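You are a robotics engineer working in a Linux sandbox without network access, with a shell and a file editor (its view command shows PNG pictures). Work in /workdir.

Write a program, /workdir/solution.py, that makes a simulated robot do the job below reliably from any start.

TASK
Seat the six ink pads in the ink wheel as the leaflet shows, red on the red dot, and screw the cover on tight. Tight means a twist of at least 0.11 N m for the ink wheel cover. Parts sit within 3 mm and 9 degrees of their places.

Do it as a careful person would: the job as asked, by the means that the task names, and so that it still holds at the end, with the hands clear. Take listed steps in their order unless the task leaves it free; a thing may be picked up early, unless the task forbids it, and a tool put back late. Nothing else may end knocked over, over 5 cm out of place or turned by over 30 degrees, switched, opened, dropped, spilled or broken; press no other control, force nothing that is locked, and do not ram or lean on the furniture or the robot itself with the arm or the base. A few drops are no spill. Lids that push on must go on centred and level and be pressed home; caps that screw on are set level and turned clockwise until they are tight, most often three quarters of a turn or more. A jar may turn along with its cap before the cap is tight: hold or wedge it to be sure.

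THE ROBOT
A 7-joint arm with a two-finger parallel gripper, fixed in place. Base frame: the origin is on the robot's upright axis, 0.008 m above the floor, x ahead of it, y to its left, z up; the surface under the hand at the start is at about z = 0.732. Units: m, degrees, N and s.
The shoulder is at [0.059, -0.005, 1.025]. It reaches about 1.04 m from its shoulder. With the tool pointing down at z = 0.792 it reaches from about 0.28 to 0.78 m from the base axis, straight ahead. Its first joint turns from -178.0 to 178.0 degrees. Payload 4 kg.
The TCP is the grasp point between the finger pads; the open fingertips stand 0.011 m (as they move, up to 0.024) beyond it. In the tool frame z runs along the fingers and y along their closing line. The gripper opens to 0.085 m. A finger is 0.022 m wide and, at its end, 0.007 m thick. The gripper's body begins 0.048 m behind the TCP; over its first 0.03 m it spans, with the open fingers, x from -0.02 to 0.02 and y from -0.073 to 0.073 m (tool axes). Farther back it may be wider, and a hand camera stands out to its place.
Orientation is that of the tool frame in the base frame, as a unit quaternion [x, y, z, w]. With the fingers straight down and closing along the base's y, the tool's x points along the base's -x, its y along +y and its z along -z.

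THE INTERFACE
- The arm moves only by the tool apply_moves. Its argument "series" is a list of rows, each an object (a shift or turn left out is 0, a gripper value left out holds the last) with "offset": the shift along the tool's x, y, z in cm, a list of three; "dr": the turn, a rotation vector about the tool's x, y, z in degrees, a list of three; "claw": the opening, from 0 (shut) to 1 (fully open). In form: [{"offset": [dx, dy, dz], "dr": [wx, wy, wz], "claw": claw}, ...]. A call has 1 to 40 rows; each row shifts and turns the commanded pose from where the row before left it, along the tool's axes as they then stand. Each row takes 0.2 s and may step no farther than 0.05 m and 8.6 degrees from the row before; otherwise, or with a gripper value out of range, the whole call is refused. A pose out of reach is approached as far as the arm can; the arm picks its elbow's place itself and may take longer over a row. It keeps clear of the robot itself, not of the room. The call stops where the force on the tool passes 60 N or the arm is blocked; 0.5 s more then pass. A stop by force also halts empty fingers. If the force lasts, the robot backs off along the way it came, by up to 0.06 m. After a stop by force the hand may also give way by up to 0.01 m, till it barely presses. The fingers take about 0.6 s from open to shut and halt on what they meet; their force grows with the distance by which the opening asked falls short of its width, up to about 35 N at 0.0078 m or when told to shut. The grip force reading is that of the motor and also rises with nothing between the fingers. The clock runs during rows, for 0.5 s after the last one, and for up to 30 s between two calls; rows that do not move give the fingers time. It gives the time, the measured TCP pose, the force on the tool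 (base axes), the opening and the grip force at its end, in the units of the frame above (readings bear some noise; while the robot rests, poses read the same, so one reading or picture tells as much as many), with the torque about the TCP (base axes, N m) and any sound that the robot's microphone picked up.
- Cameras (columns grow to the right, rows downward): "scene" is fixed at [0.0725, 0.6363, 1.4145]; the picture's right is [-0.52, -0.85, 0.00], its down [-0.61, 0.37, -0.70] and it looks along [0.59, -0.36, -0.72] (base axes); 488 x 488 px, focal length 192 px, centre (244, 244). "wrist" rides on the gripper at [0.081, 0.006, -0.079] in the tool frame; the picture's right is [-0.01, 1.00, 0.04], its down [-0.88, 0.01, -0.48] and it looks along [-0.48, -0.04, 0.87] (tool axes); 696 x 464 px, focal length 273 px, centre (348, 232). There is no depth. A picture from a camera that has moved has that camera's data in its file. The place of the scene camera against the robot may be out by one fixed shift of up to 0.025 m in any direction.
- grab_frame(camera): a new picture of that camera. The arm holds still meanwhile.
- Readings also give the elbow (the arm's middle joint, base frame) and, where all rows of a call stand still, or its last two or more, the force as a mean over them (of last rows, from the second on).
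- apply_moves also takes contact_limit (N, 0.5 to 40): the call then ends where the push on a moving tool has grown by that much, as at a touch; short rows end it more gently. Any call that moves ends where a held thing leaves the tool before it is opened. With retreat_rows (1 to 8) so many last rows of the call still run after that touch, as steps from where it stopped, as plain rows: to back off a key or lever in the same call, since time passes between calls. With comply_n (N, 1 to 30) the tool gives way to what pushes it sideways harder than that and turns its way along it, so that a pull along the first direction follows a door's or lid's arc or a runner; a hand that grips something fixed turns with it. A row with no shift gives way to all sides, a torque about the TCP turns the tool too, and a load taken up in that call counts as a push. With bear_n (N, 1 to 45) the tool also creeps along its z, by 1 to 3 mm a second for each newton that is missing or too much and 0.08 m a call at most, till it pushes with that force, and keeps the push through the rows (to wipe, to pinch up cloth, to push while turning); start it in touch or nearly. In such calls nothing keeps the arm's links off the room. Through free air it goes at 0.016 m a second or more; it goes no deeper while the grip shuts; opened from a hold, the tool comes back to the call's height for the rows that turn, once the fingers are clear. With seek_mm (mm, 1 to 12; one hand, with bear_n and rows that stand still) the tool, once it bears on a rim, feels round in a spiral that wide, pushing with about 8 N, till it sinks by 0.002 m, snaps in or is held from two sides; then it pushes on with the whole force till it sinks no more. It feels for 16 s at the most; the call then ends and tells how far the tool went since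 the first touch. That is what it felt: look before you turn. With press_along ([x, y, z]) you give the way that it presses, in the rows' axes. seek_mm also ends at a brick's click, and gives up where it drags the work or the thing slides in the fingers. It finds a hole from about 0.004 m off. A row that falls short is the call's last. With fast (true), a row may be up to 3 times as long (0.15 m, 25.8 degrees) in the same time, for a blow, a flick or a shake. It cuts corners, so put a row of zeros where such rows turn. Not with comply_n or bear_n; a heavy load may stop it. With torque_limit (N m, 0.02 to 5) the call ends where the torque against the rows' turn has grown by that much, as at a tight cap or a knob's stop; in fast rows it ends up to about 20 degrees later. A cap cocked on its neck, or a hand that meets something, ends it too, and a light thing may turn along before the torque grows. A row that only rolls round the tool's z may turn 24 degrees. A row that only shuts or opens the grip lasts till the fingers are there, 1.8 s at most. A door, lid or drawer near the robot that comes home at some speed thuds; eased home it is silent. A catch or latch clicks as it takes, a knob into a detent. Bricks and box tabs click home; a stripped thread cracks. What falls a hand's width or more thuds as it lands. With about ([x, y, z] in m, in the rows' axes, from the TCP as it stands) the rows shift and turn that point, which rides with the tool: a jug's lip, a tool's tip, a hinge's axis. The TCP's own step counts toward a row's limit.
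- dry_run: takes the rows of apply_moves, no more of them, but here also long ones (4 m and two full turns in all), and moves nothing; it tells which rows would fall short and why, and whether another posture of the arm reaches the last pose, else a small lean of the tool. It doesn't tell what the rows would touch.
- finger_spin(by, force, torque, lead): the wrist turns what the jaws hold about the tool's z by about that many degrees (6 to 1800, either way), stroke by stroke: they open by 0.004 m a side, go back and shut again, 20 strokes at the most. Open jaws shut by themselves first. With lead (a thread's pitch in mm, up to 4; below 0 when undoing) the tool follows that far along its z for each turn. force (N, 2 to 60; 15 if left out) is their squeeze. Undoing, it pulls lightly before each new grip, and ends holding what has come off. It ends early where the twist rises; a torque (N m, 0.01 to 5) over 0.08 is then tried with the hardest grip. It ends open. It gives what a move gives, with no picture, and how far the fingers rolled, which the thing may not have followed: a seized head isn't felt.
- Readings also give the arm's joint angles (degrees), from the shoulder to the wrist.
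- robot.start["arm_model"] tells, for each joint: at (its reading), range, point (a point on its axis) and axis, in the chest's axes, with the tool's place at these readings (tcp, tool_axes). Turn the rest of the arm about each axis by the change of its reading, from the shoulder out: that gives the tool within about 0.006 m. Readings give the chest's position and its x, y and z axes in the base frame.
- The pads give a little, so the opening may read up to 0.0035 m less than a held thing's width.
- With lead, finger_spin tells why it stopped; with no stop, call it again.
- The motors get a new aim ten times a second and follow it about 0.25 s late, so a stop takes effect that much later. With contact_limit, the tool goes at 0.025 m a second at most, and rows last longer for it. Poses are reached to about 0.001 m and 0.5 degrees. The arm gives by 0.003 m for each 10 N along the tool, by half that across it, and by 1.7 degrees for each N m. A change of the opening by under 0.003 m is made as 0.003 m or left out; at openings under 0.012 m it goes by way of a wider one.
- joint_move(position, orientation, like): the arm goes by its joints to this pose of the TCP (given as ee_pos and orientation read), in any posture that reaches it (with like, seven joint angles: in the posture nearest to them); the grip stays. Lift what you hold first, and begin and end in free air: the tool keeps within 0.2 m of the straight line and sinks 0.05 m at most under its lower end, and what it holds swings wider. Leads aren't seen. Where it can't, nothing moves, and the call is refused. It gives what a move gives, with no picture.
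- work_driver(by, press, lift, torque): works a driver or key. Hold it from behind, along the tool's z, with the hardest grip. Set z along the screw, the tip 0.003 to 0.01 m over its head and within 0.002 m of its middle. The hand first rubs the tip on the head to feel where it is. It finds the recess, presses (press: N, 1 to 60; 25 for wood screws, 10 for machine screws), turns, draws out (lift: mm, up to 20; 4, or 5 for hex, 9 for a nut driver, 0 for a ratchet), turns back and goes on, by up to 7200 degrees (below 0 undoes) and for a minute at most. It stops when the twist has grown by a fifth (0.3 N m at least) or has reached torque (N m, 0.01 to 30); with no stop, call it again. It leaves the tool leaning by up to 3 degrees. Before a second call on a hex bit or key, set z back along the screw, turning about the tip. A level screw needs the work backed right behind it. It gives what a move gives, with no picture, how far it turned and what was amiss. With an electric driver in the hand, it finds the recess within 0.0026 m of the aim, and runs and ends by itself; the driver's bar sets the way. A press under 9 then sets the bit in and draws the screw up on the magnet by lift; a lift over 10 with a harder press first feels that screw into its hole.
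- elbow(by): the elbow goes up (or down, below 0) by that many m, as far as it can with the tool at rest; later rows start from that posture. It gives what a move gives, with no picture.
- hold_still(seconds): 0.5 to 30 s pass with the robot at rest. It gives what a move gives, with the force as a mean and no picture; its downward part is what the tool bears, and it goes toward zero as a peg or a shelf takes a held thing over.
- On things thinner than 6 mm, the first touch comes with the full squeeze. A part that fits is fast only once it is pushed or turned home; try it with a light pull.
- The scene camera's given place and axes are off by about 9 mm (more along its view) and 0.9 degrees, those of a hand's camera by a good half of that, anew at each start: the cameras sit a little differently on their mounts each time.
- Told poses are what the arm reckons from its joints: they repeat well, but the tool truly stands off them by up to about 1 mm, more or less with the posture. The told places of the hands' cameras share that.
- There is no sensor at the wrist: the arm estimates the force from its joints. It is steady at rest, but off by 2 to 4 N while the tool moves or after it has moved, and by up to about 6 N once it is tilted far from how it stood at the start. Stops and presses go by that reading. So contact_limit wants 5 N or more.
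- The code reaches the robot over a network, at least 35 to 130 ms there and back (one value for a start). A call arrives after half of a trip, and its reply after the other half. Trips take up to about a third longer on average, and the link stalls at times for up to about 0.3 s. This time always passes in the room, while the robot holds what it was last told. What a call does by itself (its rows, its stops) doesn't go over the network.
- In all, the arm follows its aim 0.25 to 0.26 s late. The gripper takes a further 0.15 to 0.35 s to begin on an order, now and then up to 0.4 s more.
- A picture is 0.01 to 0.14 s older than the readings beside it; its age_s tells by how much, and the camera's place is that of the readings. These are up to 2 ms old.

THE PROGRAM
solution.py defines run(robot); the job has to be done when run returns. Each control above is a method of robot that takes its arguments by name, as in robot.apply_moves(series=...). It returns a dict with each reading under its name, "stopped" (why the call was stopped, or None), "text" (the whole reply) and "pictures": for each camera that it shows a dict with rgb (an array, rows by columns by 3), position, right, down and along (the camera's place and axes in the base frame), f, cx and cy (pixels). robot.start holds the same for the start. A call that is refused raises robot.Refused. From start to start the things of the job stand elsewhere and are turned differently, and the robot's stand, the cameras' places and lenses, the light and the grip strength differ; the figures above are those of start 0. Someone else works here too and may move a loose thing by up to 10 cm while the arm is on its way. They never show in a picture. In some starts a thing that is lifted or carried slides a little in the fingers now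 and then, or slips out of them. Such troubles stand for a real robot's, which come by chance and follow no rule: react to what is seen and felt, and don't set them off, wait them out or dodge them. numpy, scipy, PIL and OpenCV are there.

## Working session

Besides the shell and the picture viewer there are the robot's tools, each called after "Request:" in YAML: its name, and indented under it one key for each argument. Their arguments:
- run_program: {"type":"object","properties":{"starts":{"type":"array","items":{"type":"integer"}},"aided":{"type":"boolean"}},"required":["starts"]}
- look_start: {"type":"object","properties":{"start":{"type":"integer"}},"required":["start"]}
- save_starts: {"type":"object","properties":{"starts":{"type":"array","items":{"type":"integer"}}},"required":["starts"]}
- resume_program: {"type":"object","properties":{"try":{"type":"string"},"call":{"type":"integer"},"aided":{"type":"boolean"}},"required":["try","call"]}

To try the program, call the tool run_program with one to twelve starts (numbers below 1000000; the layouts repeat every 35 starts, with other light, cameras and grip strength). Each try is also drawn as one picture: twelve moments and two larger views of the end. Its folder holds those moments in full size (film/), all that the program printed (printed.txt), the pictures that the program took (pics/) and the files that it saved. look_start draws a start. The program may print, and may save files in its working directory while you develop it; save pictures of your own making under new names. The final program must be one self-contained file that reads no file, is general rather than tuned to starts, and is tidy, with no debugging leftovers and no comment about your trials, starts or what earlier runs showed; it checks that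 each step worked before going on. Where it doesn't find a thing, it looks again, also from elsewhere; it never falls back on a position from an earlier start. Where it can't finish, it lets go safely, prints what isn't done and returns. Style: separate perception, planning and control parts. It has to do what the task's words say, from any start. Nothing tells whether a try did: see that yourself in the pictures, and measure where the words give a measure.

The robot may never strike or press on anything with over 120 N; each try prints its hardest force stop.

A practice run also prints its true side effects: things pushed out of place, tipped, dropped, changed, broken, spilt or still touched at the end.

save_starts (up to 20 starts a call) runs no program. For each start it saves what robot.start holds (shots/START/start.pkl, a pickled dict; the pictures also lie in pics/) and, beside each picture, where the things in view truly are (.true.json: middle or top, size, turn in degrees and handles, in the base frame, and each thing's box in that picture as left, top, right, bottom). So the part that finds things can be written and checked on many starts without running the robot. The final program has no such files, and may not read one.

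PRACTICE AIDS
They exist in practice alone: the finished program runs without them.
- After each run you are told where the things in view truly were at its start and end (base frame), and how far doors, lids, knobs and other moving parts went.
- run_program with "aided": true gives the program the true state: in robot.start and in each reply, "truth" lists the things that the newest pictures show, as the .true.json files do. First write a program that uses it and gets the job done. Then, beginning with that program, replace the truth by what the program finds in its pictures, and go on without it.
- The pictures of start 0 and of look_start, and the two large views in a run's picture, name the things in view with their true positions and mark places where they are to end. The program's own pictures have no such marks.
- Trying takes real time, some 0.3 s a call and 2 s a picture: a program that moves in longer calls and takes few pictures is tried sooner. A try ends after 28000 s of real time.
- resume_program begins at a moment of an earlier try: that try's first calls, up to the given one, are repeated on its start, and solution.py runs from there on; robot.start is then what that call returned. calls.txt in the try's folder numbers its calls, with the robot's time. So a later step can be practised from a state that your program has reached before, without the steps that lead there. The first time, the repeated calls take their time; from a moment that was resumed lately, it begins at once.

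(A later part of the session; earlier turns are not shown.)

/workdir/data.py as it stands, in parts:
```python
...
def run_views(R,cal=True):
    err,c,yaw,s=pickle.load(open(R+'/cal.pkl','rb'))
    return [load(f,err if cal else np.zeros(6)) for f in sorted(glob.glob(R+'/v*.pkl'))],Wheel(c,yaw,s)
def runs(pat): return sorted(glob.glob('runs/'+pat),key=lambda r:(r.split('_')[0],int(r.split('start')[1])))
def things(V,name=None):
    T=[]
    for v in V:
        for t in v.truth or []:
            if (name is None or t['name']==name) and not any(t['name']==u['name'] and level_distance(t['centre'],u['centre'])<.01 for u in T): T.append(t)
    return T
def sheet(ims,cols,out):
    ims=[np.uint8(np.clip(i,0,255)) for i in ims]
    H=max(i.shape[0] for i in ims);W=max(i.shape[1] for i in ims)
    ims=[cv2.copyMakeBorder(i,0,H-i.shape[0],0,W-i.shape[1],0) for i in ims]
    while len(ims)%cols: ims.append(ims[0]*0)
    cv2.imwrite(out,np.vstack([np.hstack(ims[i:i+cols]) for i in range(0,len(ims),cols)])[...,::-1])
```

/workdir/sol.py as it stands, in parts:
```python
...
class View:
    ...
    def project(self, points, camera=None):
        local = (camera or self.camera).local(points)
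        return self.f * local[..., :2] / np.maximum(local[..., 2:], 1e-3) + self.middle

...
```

```bash
cd /workdir && cat src/0_head.py src/1_geometry.py src/2_views.py src/3_wheel.py
```

```text
"""Seat six ink pads in the ink wheel as its leaflet shows, then screw the cover on.

The file has five parts: geometry, perception, planning, control and the job itself.
Lengths are in metres and angles in degrees. The parts' sizes are given at nominal
scale; their true scale is measured on the wheel.
"""
import itertools
from dataclasses import dataclass, replace

import cv2
import numpy as np
from scipy import ndimage
from scipy.optimize import least_squares, linear_sum_assignment
from scipy.spatial.transform import Rotation

# =====================================================================================
# Geometry
# =====================================================================================

UP = np.array([0.0, 0.0, 1.0])
TABLE_HINT = 0.732          # rough height of the table, only to begin the search

WHEEL_RADIUS = 0.086
PLATE_HEIGHT = 0.0118
POCKET_DISTANCE = 0.0555    # from the stud to the middle of a pocket's round end
POCKET_WALL = 0.006
DOT_RADIUS = 0.0087
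STUD_HEIGHT = 0.032         # above the plate
MAT_HEIGHT = 0.0065

PAD_RADIUS = 0.015
PAD_TIP = 0.026
PAD_BODY = 0.016
PAD_HEIGHT = 0.020
INK_SHRINK = 0.88

COVER_HEIGHT = 0.027
KNOB_RADIUS = 0.0148
KNOB_FOOT = 0.032
KNOB_TOP = 0.0466
THREAD_PITCH_MM = 1.25
THREAD_DEPTH = 0.003

MAX_OPENING = 0.085


def wrap(angle):
    return (angle + 180.0) % 360.0 - 180.0


def bearing(vector):
    return float(np.degrees(np.arctan2(vector[1], vector[0])))


def direction(angle):
    """Level unit vector(s) with this bearing."""
    a = np.radians(angle)
    return np.stack([np.cos(a), np.sin(a), np.zeros_like(a)], axis=-1)


def unit(vector):
    return vector / np.maximum(np.linalg.norm(vector, axis=-1, keepdims=True), 1e-12)


def level_distance(a, b):
    return np.linalg.norm(np.asarray(a)[..., :2] - np.asarray(b)[..., :2], axis=-1)


def at_height(point, z):
    return np.array([point[0], point[1], z])


def rotation(vector):
    """Rotation matrix of a rotation vector in degrees."""
    return cv2.Rodrigues(np.radians(np.asarray(vector, float)))[0]


def rotation_vector(matrix):
    return Rotation.from_matrix(matrix).as_rotvec(degrees=True)


def angle_between(a, b):
    return float(np.degrees(np.arctan2(np.linalg.norm(np.cross(a, b)), np.dot(a, b))))


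def swing(a, b):
    """Rotation vector of the shortest turn from a to b."""
    return unit(np.cross(a, b)) * angle_between(a, b)


class Pose:
    """A rigid frame: axes in the columns of R, origin at p."""

    def __init__(self, p=(0.0, 0.0, 0.0), R=None):
        self.p = np.array(p, float)
        self.R = np.eye(3) if R is None else np.array(R, float)

    def __matmul__(self, other):
        return Pose(self.p + self.R @ other.p, self.R @ other.R)

    def inverse(self):
        return Pose(-self.R.T @ self.p, self.R.T)

    def apply(self, points):
        return np.asarray(points) @ self.R.T + self.p

    def local(self, points):
        return (np.asarray(points) - self.p) @ self.R

    def shifted(self, offset):
        return Pose(self.p + offset, self.R)

    def at_height(self, z):
        return Pose(at_height(self.p, z), self.R)

    def nudged(self, step):
        """Moved along its own axes by step[:3] millimetres and step[3:] degrees."""
        return self @ Pose(np.asarray(step[:3]) / 1000.0, rotation(step[3:6]))

    @property
    def yaw(self):
        return bearing(self.R[:, 0])

    @property
    def tilt(self):
        return angle_between(self.R[:, 2], UP)


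def upright(point, yaw):
    return Pose(point, rotation(UP * yaw))


def prism(outline, levels):
    """Corners of a convex solid: the outline at each (shrink, height) level."""
    return np.vstack([outline * shrink + UP * z for shrink, z in levels])


def pad_outline(scale):
    """A pad's frame has its origin under the round end's middle, the tip toward -x."""
    arc = PAD_RADIUS * direction(np.arange(-120.0, 121.0, 30.0))
    return scale * np.vstack([arc, [-PAD_TIP, 0.0, 0.0]])


def pad_solids(scale):
    outline = pad_outline(1.0)
    body = prism(outline, [(1.0, 0.0), (1.0, PAD_BODY)])
    ink = prism(outline, [(INK_SHRINK, PAD_BODY), (INK_SHRINK, PAD_HEIGHT - 0.001),
                          (INK_SHRINK - 0.05, PAD_HEIGHT)])
    return [scale * body, scale * ink]


def knob_solids(scale):
    """The cover's frame has its origin in the middle of its lower rim."""
    outline = KNOB_RADIUS * direction(np.arange(0.0, 360.0, 30.0))
    head = prism(outline, [(1.0, KNOB_FOOT), (1.0, KNOB_TOP - 0.0012), (0.92, KNOB_TOP)])
    neck = prism(outline, [(0.6, COVER_HEIGHT), (0.6, KNOB_FOOT)])
    return [scale * head, scale * neck]


def tip_reach(opening):
    """How far the fingertips stand beyond the TCP at this opening."""
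    return float(np.sqrt(0.057 ** 2 - (opening / 2 - 0.005) ** 2)) - 0.033


def box(xs, ys, zs):
    return np.array(list(itertools.product(xs, ys, zs)))


def finger_solids(opening):
    """Convex solids, in the tool's frame, that enclose both fingers."""
    half, tip = opening / 2, tip_reach(opening)
    finger = [
        box((-0.011, 0.011), (half, half + 0.0075), (tip - 0.038, tip)),
        np.vstack([box((-0.008, 0.008), (half + 0.007, half + 0.013), (tip - 0.006,)),
                   box((-0.008, 0.008), (half + 0.007, half + 0.016), (tip - 0.038,))]),
        np.vstack([box((-0.0135, 0.0135), (half, half + 0.020), (tip - 0.038,)),
                   box((-0.020, 0.020), (0.0, half + 0.045), (tip - 0.075,))])]
    return finger + [solid * (1, -1, 1) for solid in finger]


@dataclass(frozen=True)
class Wheel:
    """The wheel: the middle of its plate's top, the red dot's bearing and the kit's scale."""
    centre: np.ndarray
    yaw: float
    scale: float

    @property
    def radius(self):
        return WHEEL_RADIUS * self.scale

    @property
    def mat_z(self):
        return self.centre[2] - PLATE_HEIGHT * self.scale

    @property
    def table_z(self):
        return self.mat_z - MAT_HEIGHT

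    def seat(self, slot):
        """A seated pad's pose; slots count clockwise from the red dot."""
        yaw = self.yaw - 60.0 * slot
        return upright(self.centre + POCKET_DISTANCE * self.scale * direction(yaw), yaw)


# =====================================================================================
# Perception
# =====================================================================================

class View:
    """One picture, with its camera's pose and, for the hand's camera, the hand's state."""

    def __init__(self, picture, tool=None, opening=None, mount_error=(0.0,) * 6):
        axes = np.column_stack([picture["right"], picture["down"], picture["along"]])
        self.told = Pose(picture["position"], Rotation.from_matrix(axes).as_matrix())
        self.rgb = np.asarray(picture["rgb"], np.float32)
        self.f = picture["f"]
        self.middle = np.array([picture["cx"], picture["cy"]]) - 0.5
        self.tool, self.opening = tool, opening
        self.correct(mount_error)

    def correct(self, mount_error):
        """Set the camera's true pose and mark the pixels that the fingers leave free."""
        self.camera = self.told.nudged(mount_error)
        hidden = np.zeros(self.rgb.shape[:2], np.uint8)
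        if self.tool is not None:
            hidden = cv2.dilate(self.silhouette(finger_solids(self.opening), self.tool),
                                np.ones((5, 5), np.uint8))
        self.free = 1 - hidden

    def project(self, points, camera=None):
        local = (camera or self.camera).local(points)
        return self.f * local[..., :2] / np.maximum(local[..., 2:], 1e-3) + self.middle

    def on_plane(self, pixels, z, camera=None):
        """Where the rays through these pixels meet the level plane at z."""
        camera = camera or self.camera
        flat = (np.asarray(pixels, float) - self.middle) / self.f
        rays = np.concatenate([flat, np.ones_like(flat[..., :1])], axis=-1) @ camera.R.T
        return camera.p + rays * (z - camera.p[2]) / np.minimum(rays[..., 2:], -1e-3)

    def sample(self, pixels, image=None):
        """Values at a 2-D array of pixel places; zero outside the picture."""
        pixels = np.clip(pixels, -1e4, 1e4).astype(np.float32)
        return cv2.remap(self.rgb if image is None else image, pixels[..., 0], pixels[..., 1],
                         cv2.INTER_LINEAR)

    def shows(self, pixels):
        """Which pixels lie within the picture and clear of the fingers."""
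        rows, columns = self.free.shape
        x, y = np.moveaxis(np.rint(np.clip(pixels, -1, 1e4)).astype(int), -1, 0)
        within = (x >= 1) & (x < columns - 1) & (y >= 1) & (y < rows - 1)
        return within & (self.free[y.clip(0, rows - 1), x.clip(0, columns - 1)] > 0)

    def silhouette(self, solids, pose):
        mask = np.zeros(self.rgb.shape[:2], np.uint8)
        for solid in solids:
            corners = np.clip(self.project(pose.apply(solid)), -2e3, 2e3)
            cv2.fillConvexPoly(mask, cv2.convexHull(np.rint(corners * 16).astype(np.int32)), 1,
                               shift=4)
        return mask


class Chart:
    """A square, level grid onto which views are redrawn as if seen from straight above."""

    def __init__(self, centre, half, step):
        self.step = step
        self.size = int(round(2 * half / step)) + 1
        self.corner = np.asarray(centre) - (half, half, 0.0)
        self.points = self.point(np.dstack(np.meshgrid(*[np.arange(self.size)] * 2)))

    def point(self, cells):
        cells = np.asarray(cells, float)
        return self.corner + self.step * np.concatenate([cells, 0 * cells[..., :1]], axis=-1)

    def cell(self, points):
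        cells = np.rint((np.asarray(points)[..., :2] - self.corner[:2]) / self.step)
        return cells.astype(int).clip(0, self.size - 1)

    def read(self, image, points):
        cells = self.cell(points)
        return image[cells[..., 1], cells[..., 0]]

    def draw(self, view):
        """The view's colours on the grid, and which cells it shows."""
        pixels = view.project(self.points)
        return view.sample(pixels), view.shows(pixels)

    def disc(self, radius):
        size = 2 * int(round(radius / self.step)) + 1
        return cv2.getStructuringElement(cv2.MORPH_ELLIPSE, (size, size))


def peaks(score, spacing, least, count):
    """The highest local maxima of an image as (value, (column, row)), best first."""
    score, found = score.astype(np.float32), []
    while len(found) < count:
        _, best, _, cell = cv2.minMaxLoc(score)
        if best < least:
            break
        found.append((best, cell))
        cv2.circle(score, cell, int(spacing), float(least) - 1.0, -1)
    return found


# ---- the wheel ----------------------------------------------------------------------

def spot_wheel(view, z):
    """Places, best first with their scores, where a view shows a pale disc on dark ground."""
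    chart = Chart((0.0, 0.0, z), 1.0, 0.005)
    rgb, shown = chart.draw(view)
    shown = shown.astype(np.float32)
    paleness = np.log(rgb.min(axis=2) + 10.0) * shown
    offsets = Chart((0.0, 0.0, 0.0), 0.13, chart.step).points
    radius = np.linalg.norm(offsets, axis=2)
    sector = np.floor(np.arctan2(offsets[..., 1], offsets[..., 0]) / np.pi * 4) % 8

    def mean_over(cells):
        kernel = cells.astype(np.float32) / cells.sum()
        share = cv2.filter2D(shown, -1, kernel)
        return np.where(share > 0.4, cv2.filter2D(paleness, -1, kernel) / (share + 1e-6), np.nan)

    contrasts = [mean_over((sector == k) & (radius > 0.03) & (radius < 0.078))
                 - mean_over((sector == k) & (radius > 0.095) & (radius < 0.118))
                 for k in range(8)]
    score = np.sort(np.nan_to_num(contrasts), axis=0)[:6].mean(axis=0)
    distance = np.linalg.norm(chart.points[..., :2], axis=2)
    score[(distance < 0.3) | (distance > 0.9)] = 0.0
    return [(value, chart.point(cell)) for value, cell in peaks(score, 30, 0.25, 2)]


def fit_circle(points, radius=None):
    """Middle and radius of the level circle through most of the points, and their misses."""
    xy = points[:, :2]
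    best, rng = None, np.random.default_rng(0)
    for _ in range(60):
        three = xy[rng.choice(len(xy), 3, replace=False)]
        terms = np.linalg.lstsq(np.c_[2 * three, np.ones(3)], (three ** 2).sum(axis=1), rcond=None)[0]
        distances = np.linalg.norm(xy - terms[:2], axis=1)
        size = radius or np.linalg.norm(three[0] - terms[:2])
        cost = np.minimum(abs(distances - size), 0.002).sum()
        if best is None or cost < best[0]:
            best = cost, np.r_[terms[:2], size]

    def misses(x):
        return np.linalg.norm(xy - x[:2], axis=1) - (radius or x[2])

    x = least_squares(misses, best[1], loss="cauchy", f_scale=0.0004, x_scale=0.001).x
    return at_height(x, points[0, 2]), radius or x[2], misses(x)


def trace_rim(view, centre, radius, search):
    """Pixels, with their outward normals, where the plate's pale top ends against the ground."""
    spokes = direction(np.arange(0.0, 360.0, 2.0))
    spokes = spokes[spokes @ (view.camera.p - centre) < radius]
    guess = view.project(centre + radius * spokes)
    outward = view.project(centre + (radius + 0.001) * spokes) - guess
    pixels_per_metre = 1000.0 * np.linalg.norm(outward, axis=1)
    outward = unit(outward)
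    span = np.maximum(search * pixels_per_metre, 2.5)
    steps = np.arange(-span.max() - 5.0, span.max() + 5.0, 0.5)
    lines = guess[:, None] + steps[:, None] * outward[:, None]
    paleness = view.sample(lines).min(axis=2)
    shown = ndimage.minimum_filter1d(view.shows(lines), 19, axis=1)
    fall = ndimage.correlate1d(np.log(paleness + 10.0), np.r_[[1 / 8] * 8, 0.0, [-1 / 8] * 8], axis=1)
    fall = fall * shown * (abs(steps) <= span[:, None])
    rough = steps[fall.argmax(axis=1)]
    slope = np.maximum(-np.gradient(paleness, axis=1), 0.0) ** 2 * (abs(steps - rough[:, None]) <= 2.5)
    exact = slope @ steps / (slope.sum(axis=1) + 1e-9)
    good = fall.max(axis=1) > max(0.15, 0.4 * np.percentile(fall.max(axis=1), 80))
    return (guess + exact[:, None] * outward)[good], outward[good]


@dataclass
class Rim:
    """The wheel's outline in one view, as a circle on an assumed plane and as pixels."""
    centre: np.ndarray
    radius: float
    pixels: np.ndarray
    outward: np.ndarray


def find_rim(view, centre, radius, search):
    for span in (search, 0.002):
        pixels, outward = trace_rim(view, centre, radius, span)
        if len(pixels) < 40:
            return None
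        centre, radius, misses = fit_circle(view.on_plane(pixels, centre[2]))
        if not 0.7 < radius / WHEEL_RADIUS < 1.4:
            return None
    good = abs(misses) < 0.0015
    return Rim(centre, radius, pixels[good], outward[good]) if good.sum() >= 40 else None


def find_dot(view, rim):
    """The red dot's middle on the rim's plane, or None."""
    scale = rim.radius / WHEEL_RADIUS
    chart = Chart(rim.centre, rim.radius, 0.0005)
    rgb, shown = chart.draw(view)
    band = abs(level_distance(chart.points, rim.centre) - POCKET_DISTANCE * scale) < 0.016
    redness = (rgb[..., 0] - rgb[..., 1]) / (rgb[..., 0] + 10.0)
    count, _, stats, middles = cv2.connectedComponentsWithStats(np.uint8((redness > 0.35) & band & shown))
    area = np.pi * (DOT_RADIUS * scale / chart.step) ** 2
    dots = [chart.point(middles[k]) for k in range(1, count) if 0.65 < stats[k, 4] / area < 1.3]
    return dots[0] if len(dots) == 1 else None


def calibrate(sightings, plate_z=None):
    """Solve for the hand camera's mounting error and the wheel from (view, rim, dot) triples.

    plate_z is the plate's height as found by touch. Returns the error (mm and degrees),
    the wheel and the misfit of the worst view in millimetres.
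    """
    _, rim, dot = sightings[0]
    first = np.r_[np.zeros(6), 1000 * rim.centre, bearing(dot - rim.centre), 100 * rim.radius / WHEEL_RADIUS, 0.0]
    dot_pixels = [view.project(dot) for view, _, dot in sightings]

    def wheel_of(x):
        return Wheel(x[6:9] / 1000, x[9], x[10] / 100)

    def misfits(x):
        wheel, glare = wheel_of(x), x[11]
        z = wheel.centre[2]
        for (view, rim, _), dot_pixel in zip(sightings, dot_pixels):
            camera = view.told.nudged(x[:6])
            edge = view.on_plane(rim.pixels - glare * rim.outward, z, camera)
            yield (1000 * (level_distance(edge, wheel.centre) - wheel.radius),
                   1000 * (view.on_plane(dot_pixel, z, camera) - wheel.seat(0).p)[:2])

    def residuals(x):
        touch = 0.0 if plate_z is None else 10.0 * (x[8] - 1000 * plate_z)
        parts = [np.r_[np.sign(edge) * 0.3 * np.sqrt(2 * np.hypot(1, edge / 0.3) - 2), 4 * dot]
                 for edge, dot in misfits(x)]
        return np.concatenate(parts + [x[:3] / 20, x[3:6] / 2, [x[11] / 2, touch]])

    x = least_squares(residuals, first).x
    worst = max(max(np.percentile(abs(edge), 80), np.linalg.norm(dot)) for edge, dot in misfits(x))
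    return x[:6], wheel_of(x), worst
```

```bash
cd /workdir && cat src/6_kinematics.py src/8_arm.py dev/rec.py dev/collect.py data.py show.py
```

```text
# =====================================================================================
# Planning
# =====================================================================================

FINGERS_DOWN = np.diag([-1.0, 1.0, -1.0])


def hand_pose(point, heading, lean=(0.0, 0.0, 0.0)):
    """Fingers down with the camera looking toward the heading, then leant by a rotation vector."""
    return Pose(point, rotation(lean) @ rotation(UP * heading) @ FINGERS_DOWN)


def heading_and_lean(pose):
    lean = swing(-UP, pose.R[:, 2])
    return bearing(-(rotation(-lean) @ pose.R)[:, 0]), lean


class Kinematics:
    """The arm with its elbow up, in the upright plane through shoulder and wrist."""

    def __init__(self, start):
        model = start["arm_model"]
        chest = Pose(start["chest position"], np.array(start["chest axes"]).T)
        turret, shoulder, elbow, wrist = chest.apply(np.array(model["point"])[[0, 1, 3, 5]])
        self.shoulder = at_height(turret, shoulder[2])
        self.upper = np.linalg.norm(elbow - shoulder)
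        self.fore = np.linalg.norm(wrist - elbow)
        self.hand = np.linalg.norm(chest.apply(model["tcp"]) - wrist)

    def azimuth(self, point):
        return bearing(point - self.shoulder)

    def heading(self, point, roll):
        """The heading that the last joint gives at this roll, with the fingers down."""
        return self.azimuth(point) + 180.0 + roll

    def roll(self, pose):
        return wrap(heading_and_lean(pose)[0] - self.heading(pose.p, 0.0))

    def to_wrist(self, pose):
        return pose.p - self.hand * pose.R[:, 2] - self.shoulder

    def spare_reach(self, pose):
        return self.upper + self.fore - 0.015 - np.linalg.norm(self.to_wrist(pose))

    def joints(self, pose):
        arm = self.to_wrist(pose)
        cosine = (arm @ arm - self.upper ** 2 - self.fore ** 2) / (2 * self.upper * self.fore)
        bend = np.arccos(np.clip(cosine, -1.0, 1.0))
        raised = np.arctan2(self.fore * np.sin(bend), self.upper + self.fore * np.cos(bend))
        turn, pitch, bend = bearing(arm), angle_between(arm, UP) - np.degrees(raised), np.degrees(bend)
        wrist = (rotation(UP * turn) @ rotation((0.0, pitch + bend, 0.0))).T @ pose.R
        return np.array([turn, pitch, 0.0, bend, -bearing(wrist[:, 2]), angle_between(wrist[:, 2], UP),
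                         bearing(wrist[2])])

    def comfortable(self, pose):
        """Whether the pose keeps every joint well off its limits and singular places."""
        q = self.joints(pose)
        return self.spare_reach(pose) >= 0 and q[3] < 140 and 12 < q[5] < 110 and abs(q[4]) < 150 and abs(q[6]) < 163

    def within_reach(self, pose, pivot):
        """The pose, leant about the pivot toward the arm as far as the reach demands."""
        axis = direction(self.azimuth(pivot) - 90.0)
        for lean in range(0, 60):
            turn = rotation(axis * lean)
            leant = Pose(pivot + turn @ (pose.p - pivot), turn @ pose.R)
            if self.spare_reach(leant) >= 0:
                break
        return leant

    def path(self, start, goal, step):
        """Poses on the straight way to the goal; the roll never crosses the last joint's stop."""
        (_, lean0), (_, lean1) = heading_and_lean(start), heading_and_lean(goal)
        roll0, roll1 = self.roll(start), self.roll(goal)

        def between(t):
            point = start.p + t * (goal.p - start.p)
            return hand_pose(point, self.heading(point, roll0 + t * (roll1 - roll0)), lean0 + t * (lean1 - lean0))

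        count = max(1, int(np.ceil(np.linalg.norm(goal.p - start.p) / step)), int(abs(roll1 - roll0) / 90) + 1)
        while True:
            poses = [between(t) for t in np.linspace(0.0, 1.0, count + 1)]
            turn = max(np.linalg.norm(rotation_vector(a.R.T @ b.R)) for a, b in zip(poses, poses[1:]))
            if turn <= 8.0:
                return poses[1:]
            count = int(np.ceil(count * turn / 7.9))


# =====================================================================================
# Control
# =====================================================================================

class Failure(Exception):
    """The job can't go on."""


class Arm:
    """Moves the hand to poses and keeps track of the pose that it was last told."""

    def __init__(self, robot):
        self.robot = robot
        self.kinematics = Kinematics(robot.start)
        self.reading = robot.start
        self.aim = self.pose
        self.mount_error = np.zeros(6)

    @property
    def pose(self):
        return Pose(self.reading["ee_pos"], Rotation.from_quat(self.reading["orientation"]).as_matrix())

    @property
    def opening(self):
        return self.reading["width"]

    def look(self):
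        picture = self.robot.grab_frame(camera="wrist")["pictures"]["wrist"]
        return View(picture, self.pose, self.opening, self.mount_error)

    def follow(self, poses, rest=0, **limits):
        """Go through the poses and rest for some rows; False if the arm was stopped on the way."""
        poses = list(poses) + [poses[-1]] * rest
        for first in range(0, len(poses), 40):
            rows = []
            for pose in poses[first:first + 40]:
                step = self.aim.inverse() @ pose
                rows.append({"offset": np.round(100 * step.p, 5).tolist(),
                             "dr": np.round(rotation_vector(step.R), 4).tolist()})
                self.aim = pose
            self.reading = self.robot.apply_moves(series=rows, **limits)
            if self.reading["stopped"] or np.linalg.norm(self.pose.p - self.aim.p) > 0.006:
                self.aim = self.pose
                return False
        return True

    def move(self, goal, step=0.035, rest=1, **limits):
        return self.follow(self.kinematics.path(self.aim, goal, step), rest, **limits)

    def straighten(self, goal):
        """Go to a pose in free air by the joints, ending with the elbow up."""
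        self.reading = self.robot.joint_move(position=goal.p.tolist(),
                                             orientation=Rotation.from_matrix(goal.R).as_quat().tolist(),
                                             like=self.kinematics.joints(goal).tolist())
        self.aim = self.pose if self.reading["stopped"] else goal

    def grip(self, opening):
        self.reading = self.robot.apply_moves(series=[{"claw": min(1.0, opening / MAX_OPENING)}])

    def feel(self, goal, force=6.0):
        """Creep toward the goal; True if the hand met something."""
        return not self.move(goal, step=0.0015, rest=0, contact_limit=force)



# ---- dev wrapper ----
import pickle as _pk, time as _time
class _Rec:
    def __init__(s,robot):
        s._r=robot; s.start=robot.start; s.Refused=robot.Refused; s.last=robot.start; s.n=0; s.k=0; s.log=open('moves.txt','w'); s.truth=robot.start.get('truth',[]); s.tag=''
    def __getattr__(s,name):
        f=getattr(s._r,name)
        def call(**k):
            import sys
            r=f(**k); s.n+=1
            fr=sys._getframe(1);st=[]
            while fr and fr.f_code.co_name!='run': st.append(fr.f_code.co_name);fr=fr.f_back
            st='<'.join(st)
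            if name=='grab_frame':
                s.truth=r.get('truth',[])
                pic=dict(list(r['pictures'].values())[0]); pic['rgb']=cv2.imencode('.png',np.asarray(pic['rgb']))[1]
                _pk.dump({'pic':pic,'cam':k['camera'],'reading':{a:b for a,b in s.last.items() if a not in('pictures','truth')},'truth':r.get('truth'),'call':s.n,'stack':st,'tag':s.tag},open(f'v{s.k:03d}.pkl','wb'))
                print(s.n,'PIC',s.k,st,file=s.log,flush=True); s.k+=1
            else:
                s.last=r
                extra=[l for l in r['text'].split('\n') if not l.startswith(('t:','ee_pos','orient','force','mean force','wrist_t','width','finger_f','joint','elbow','chest'))]
                print(s.n,name[:6],{a:(len(b) if a=='series' else b) for a,b in k.items() if a not in('position','orientation','like')},'t',r['t'],r['ee_pos'],'F',r['force'],'Tz',r['wrist_torque'][2],'w',r['width'],'q',[int(round(q)) for q in r['joint angles']],' '.join(e[:90] for e in extra),st,file=s.log,flush=True)
            return r
        return call
def run(robot):
    robot=_Rec(robot); arm=Arm(robot); kin=arm.kinematics; s=robot.start
    z=TABLE_HINT+0.025
    c=sorted(spot_wheel(View(s['pictures']['scene']),z)+spot_wheel(View(s['pictures']['wrist'],arm.pose,arm.opening),z),key=lambda a:-a[0])[0][1]
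    arm.grip(0)
    p=at_height(kin.shoulder+0.42*direction(kin.azimuth(c)),z+0.3)
    arm.straighten(hand_pose(p,kin.heading(p,135)))
    S=[];robot.tag='cal'
    for roll,h,ahead in [(135,.23,.03),(45,.23,.03),(-45,.23,.03),(-135,.23,.03),(-120,.10,.03),(0,.10,.03),(120,.10,.03)]:
        H=kin.heading(c,roll)
        arm.move(kin.within_reach(hand_pose(c+UP*h+ahead*direction(H),H),c),rest=2)
        v=arm.look(); rim=find_rim(v,spot_wheel(v,z)[0][1] if h>.2 else c,WHEEL_RADIUS,0.022); dot=rim and find_dot(v,rim)
        if dot is None: print('no dot',rim is None); continue
        S.append((v,rim,dot))
        c=rim.centre
        if len(S)>=4:
            arm.mount_error,wheel,worst=calibrate(S); c=wheel.centre; z=c[2]
    seat=min((wheel.seat(k) for k in range(1,6)),key=lambda p:level_distance(p.p,kin.shoulder))
    g=hand_pose(seat.p+UP*tip_reach(0),kin.heading(seat.p,120))
    arm.move(g.shifted(UP*0.06));arm.move(g.shifted(UP*0.018));hit=arm.feel(g.shifted(-UP*0.018),5)
    z=arm.pose.p[2]-tip_reach(0); z0=wheel.centre[2]
    arm.move(g.shifted(UP*0.1))
    arm.mount_error,wheel,worst=calibrate(S,z);c=wheel.centre
    _pk.dump((arm.mount_error,wheel.centre,wheel.yaw,wheel.scale),open('cal.pkl','wb'))
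    print(hit,np.round(1000*(z0-z),1),np.round(worst,2))
    T=[]
    for k in range(4):
        for t in _pk.load(open(f'v{k:03d}.pkl','rb'))['truth']:
            if not any(t['name']==u['name'] and level_distance(t['centre'],u['centre'])<.01 for u in T): T.append(t)
    mat=min([t for t in T if t['name']=='project board'],key=lambda t:level_distance(t['centre'],c))
    N=mat['yaw']+90
    robot.tag='leaf'
    H=kin.heading(c,min(160,(N-kin.heading(c,0))%360))
    arm.move(hand_pose(c+UP*0.13+0.03*direction(N),H,direction(N-90)*35),rest=2);arm.look()
    arm.move(hand_pose(c+UP*0.13,H));arm.grip(0.045)
    for t in [t for t in T if t['name']=='petal ink pad']+[t for t in T if t['name']=='ink wheel cover']:
        p=np.array(t['centre']);robot.tag=t['name']
        for roll,h,ahead in [(150,.06,.04),(100,.055,-.005)]:
            H=kin.heading(p,roll)
            if 'cover' in t['name']: h+=.02
            if (p-c)@direction(N)>0.09: ahead-=.03
            arm.move(kin.within_reach(hand_pose(p+UP*(h+.015)+ahead*direction(H),H),p),rest=2);arm.look()
import glob,pickle,os
from sol import *
np.set_printoptions(precision=3,suppress=True,linewidth=200)
def load(f,err=np.zeros(6)):
    d=pickle.load(open(f,'rb'));p=dict(d['pic']);p['rgb']=cv2.imdecode(p['rgb'],1);r=d['reading']
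    v=View(p,Pose(r['ee_pos'],Rotation.from_quat(r['orientation']).as_matrix()),r['width'],err) if d['cam']=='wrist' else View(p)
    v.truth=d['truth'];v.tag=d['tag'];v.stack=d['stack'];v.file=f;v.call=d['call']
    return v
def run_views(R,cal=True):
    err,c,yaw,s=pickle.load(open(R+'/cal.pkl','rb'))
    return [load(f,err if cal else np.zeros(6)) for f in sorted(glob.glob(R+'/v*.pkl'))],Wheel(c,yaw,s)
def runs(pat): return sorted(glob.glob('runs/'+pat),key=lambda r:(r.split('_')[0],int(r.split('start')[1])))
def things(V,name=None):
    T=[]
    for v in V:
        for t in v.truth or []:
            if (name is None or t['name']==name) and not any(t['name']==u['name'] and level_distance(t['centre'],u['centre'])<.01 for u in T): T.append(t)
    return T
def sheet(ims,cols,out):
    ims=[np.uint8(np.clip(i,0,255)) for i in ims]
    H=max(i.shape[0] for i in ims);W=max(i.shape[1] for i in ims)
    ims=[cv2.copyMakeBorder(i,0,H-i.shape[0],0,W-i.shape[1],0) for i in ims]
    while len(ims)%cols: ims.append(ims[0]*0)
    cv2.imwrite(out,np.vstack([np.hstack(ims[i:i+cols]) for i in range(0,len(ims),cols)])[...,::-1])
import sys,pickle,cv2,numpy as np
out=sys.argv[1]; sc=float(sys.argv[2]); cols=int(sys.argv[3])
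ims=[]
for f in sys.argv[4:]:
    crop=None
    if '@' in f: f,c=f.split('@'); crop=[int(x) for x in c.split(',')]
    if f.endswith('.pkl'):
        d=pickle.load(open(f,'rb')); im=list(d['pictures'].values())[0]['rgb'][...,::-1]
    else: im=cv2.imread(f)
    if crop: im=im[crop[1]:crop[3],crop[0]:crop[2]]
    ims.append(cv2.resize(im,None,fx=sc,fy=sc,interpolation=cv2.INTER_CUBIC if sc>1 else cv2.INTER_AREA))
H=max(i.shape[0] for i in ims);W=max(i.shape[1] for i in ims)
ims=[cv2.copyMakeBorder(i,0,H-i.shape[0],0,W-i.shape[1],0) for i in ims]
while len(ims)%cols: ims.append(ims[0]*0)
cv2.imwrite(out,np.vstack([np.hstack(ims[i:i+cols]) for i in range(0,len(ims),cols)]))
```

View /workdir/start0/pics/000_wrist.png

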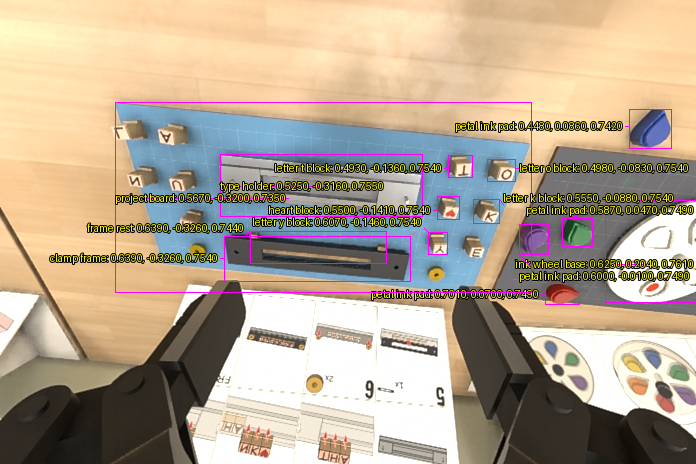

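```bash
cd /workdir && cat > t.py <<'E'
from data import *
ims=[]
for R in runs('010*')[:6]:
    V,w=run_views(R)
    ims.append(V[7].rgb)
sheet(ims,2,'pics/a.png')
V,w=run_views(runs('010*')[0])
sheet([v.rgb for v in V[:6]],2,'pics/b.png')
for t in things(V): print(t)
E
python t.py; nproc; free -g
```

```text
{'name': 'ink wheel base', 'centre': [0.645, 0.222, 0.769], 'size': [0.175, 0.175, 0.045], 'yaw': -109.0, 'tilt': 0, 'foot_top_z': [0.747, 0.792]}
{'name': 'petal ink pad', 'centre': [0.637, 0.046, 0.757], 'size': [0.03, 0.042, 0.02], 'yaw': 49.0, 'tilt': 0, 'foot_top_z': [0.747, 0.767]}
{'name': 'petal ink pad', 'centre': [0.624, -0.02, 0.757], 'size': [0.03, 0.042, 0.02], 'yaw': -75.0, 'tilt': 0, 'foot_top_z': [0.747, 0.767]}
{'name': 'petal ink pad', 'centre': [0.503, 0.077, 0.754], 'size': [0.03, 0.042, 0.02], 'yaw': -128.0, 'tilt': 14, 'foot_top_z': [0.738, 0.77]}
{'name': 'petal ink pad', 'centre': [0.476, 0.248, 0.751], 'size': [0.03, 0.042, 0.02], 'yaw': -40.0, 'tilt': 0, 'foot_top_z': [0.74, 0.761]}
{'name': 'petal ink pad', 'centre': [0.805, -0.081, 0.751], 'size': [0.03, 0.042, 0.02], 'yaw': 100.0, 'tilt': 0, 'foot_top_z': [0.74, 0.761]}
{'name': 'petal ink pad', 'centre': [0.674, -0.04, 0.757], 'size': [0.03, 0.042, 0.02], 'yaw': -67.0, 'tilt': 0, 'foot_top_z': [0.747, 0.767]}
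{'name': 'ink wheel cover', 'centre': [0.679, 0.412, 0.771], 'size': [0.174, 0.174, 0.047], 'yaw': 87.0, 'tilt': 0, 'foot_top_z': [0.747, 0.794]}
{'name': 'project board', 'centre': [0.648, 0.214, 0.744], 'size': [0.524, 0.247, 0.007], 'yaw': -93.0, 'tilt': 0, 'foot_top_z': [0.74, 0.747]}
{'name': 'ink wheel leaflet', 'centre': [0.9, 0.189, 0.872], 'size': [0.416, 0.191, 0.262], 'yaw': -92.0, 'tilt': 0, 'foot_top_z': [0.74, 1.003]}
{'name': 'letter e block', 'centre': [0.656, -0.118, 0.763], 'size': [0.018, 0.022, 0.031], 'yaw': -91.0, 'tilt': 0, 'foot_top_z': [0.747, 0.778]}
{'name': 'letter k block', 'centre': [0.599, -0.115, 0.763], 'size': [0.018, 0.022, 0.031], 'yaw': -100.0, 'tilt': 0, 'foot_top_z': [0.747, 0.778]}
{'name': 'letter o block', 'centre': [0.542, -0.113, 0.763], 'size': [0.018, 0.022, 0.031], 'yaw': -89.0, 'tilt': 0, 'foot_top_z': [0.747, 0.778]}
{'name': 'thumb nut', 'centre': [0.714, -0.159, 0.753], 'size': [0.025, 0.025, 0.011], 'yaw': 87.0, 'tilt': 0, 'foot_top_z': [0.747, 0.758]}
{'name': 'letter y block', 'centre': [0.654, -0.17, 0.763], 'size': [0.018, 0.022, 0.031], 'yaw': -87.0, 'tilt': 0, 'foot_top_z': [0.747, 0.778]}
{'name': 'heart block', 'centre': [0.597, -0.168, 0.763], 'size': [0.018, 0.022, 0.031], 'yaw': -96.0, 'tilt': 0, 'foot_top_z': [0.747, 0.778]}
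{'name': 'letter t block', 'centre': [0.54, -0.165, 0.763], 'size': [0.018, 0.022, 0.031], 'yaw': -84.0, 'tilt': 0, 'foot_top_z': [0.747, 0.778]}
{'name': 'clamp frame', 'centre': [0.693, -0.349, 0.763], 'size': [0.289, 0.05, 0.007], 'yaw': -93.0, 'tilt': 0, 'foot_top_z': [0.76, 0.766]}
{'name': 'project board', 'centre': [0.622, -0.345, 0.744], 'size': [0.524, 0.247, 0.007], 'yaw': -93.0, 'tilt': 0, 'foot_top_z': [0.74, 0.747]}
{'name': 'type holder', 'centre': [0.579, -0.343, 0.764], 'size': [0.267, 0.061, 0.033], 'yaw': -93.0, 'tilt': 0, 'foot_top_z': [0.747, 0.78]}
{'name': 'type setting leaflet', 'centre': [0.89, -0.358, 0.872], 'size': [0.416, 0.191, 0.262], 'yaw': -93.0, 'tilt': 0, 'foot_top_z': [0.74, 1.003]}
2
               total        used        free      shared  buff/cache   available
Mem:               3           0           3           0           0           3
Swap:              0           0           0
```

View /workdir/pics/a.png

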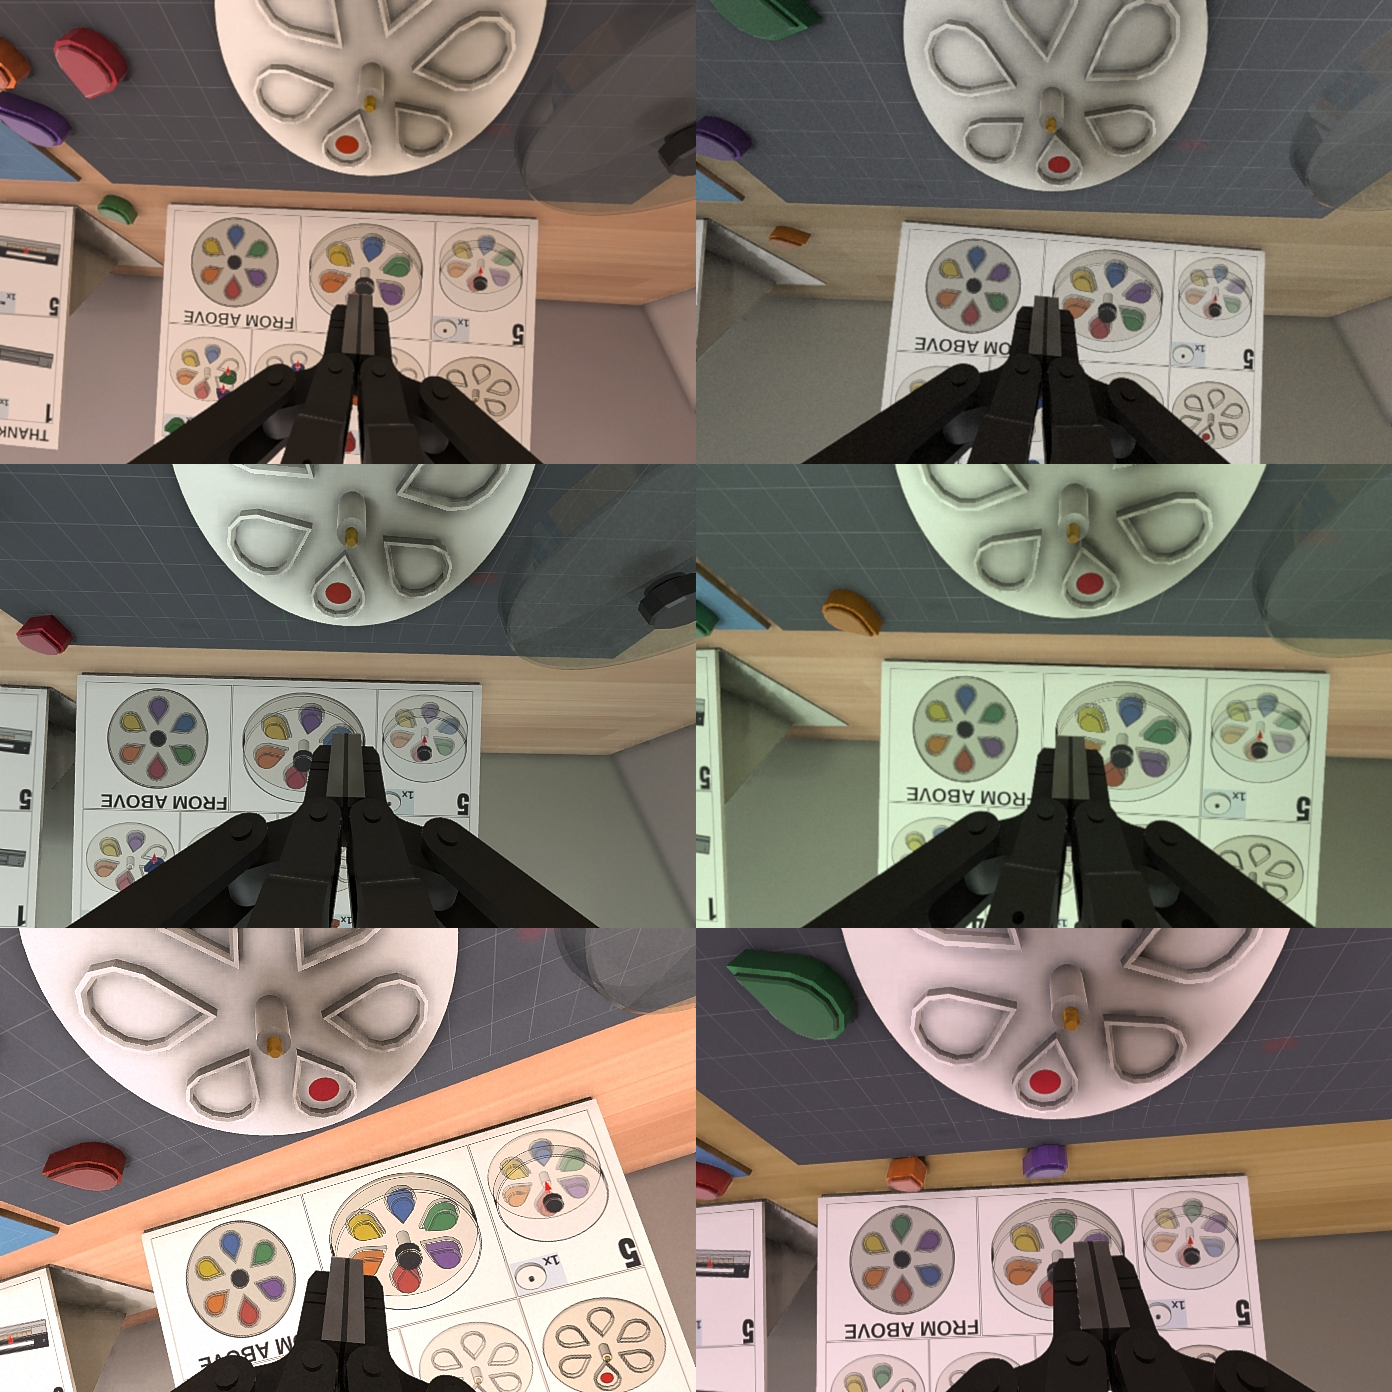

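View /workdir/pics/b.png

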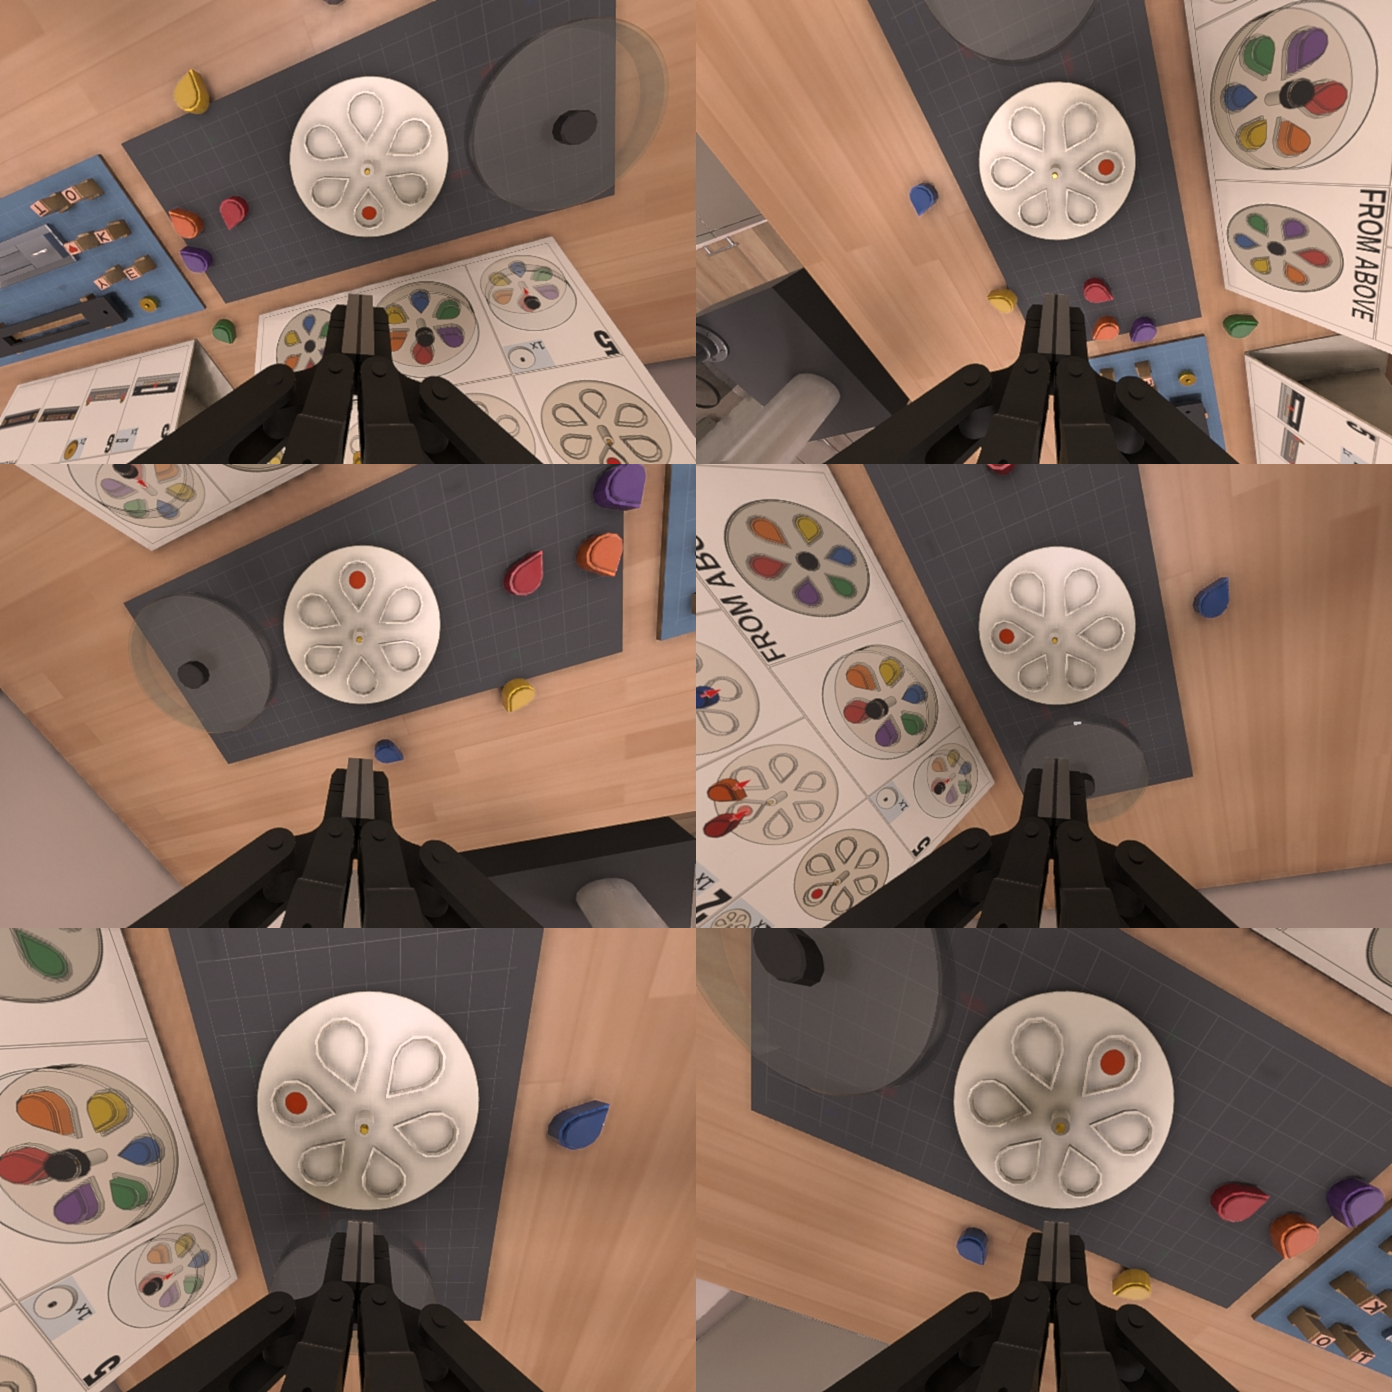

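```bash
cd /workdir && cat > t.py <<'E'
from data import *
ims=[]
for R in runs('010*'):
    V,w=run_views(R)
    P=things(V[:4],'petal ink pad')
    PV=[v for v in V if v.tag=='petal ink pad']
    for i,t in enumerate(P):
        for v in PV[2*i:2*i+2]:
            u=v.project(np.array(t['centre']))
            ims.append(cv2.getRectSubPix(v.rgb,(116,116),(float(u[0]),float(u[1]))))
    while len(ims)%12: ims.append(ims[0]*0)
sheet(ims,12,'pics/a.png')
E
python t.py
```

```text
(no output)
```

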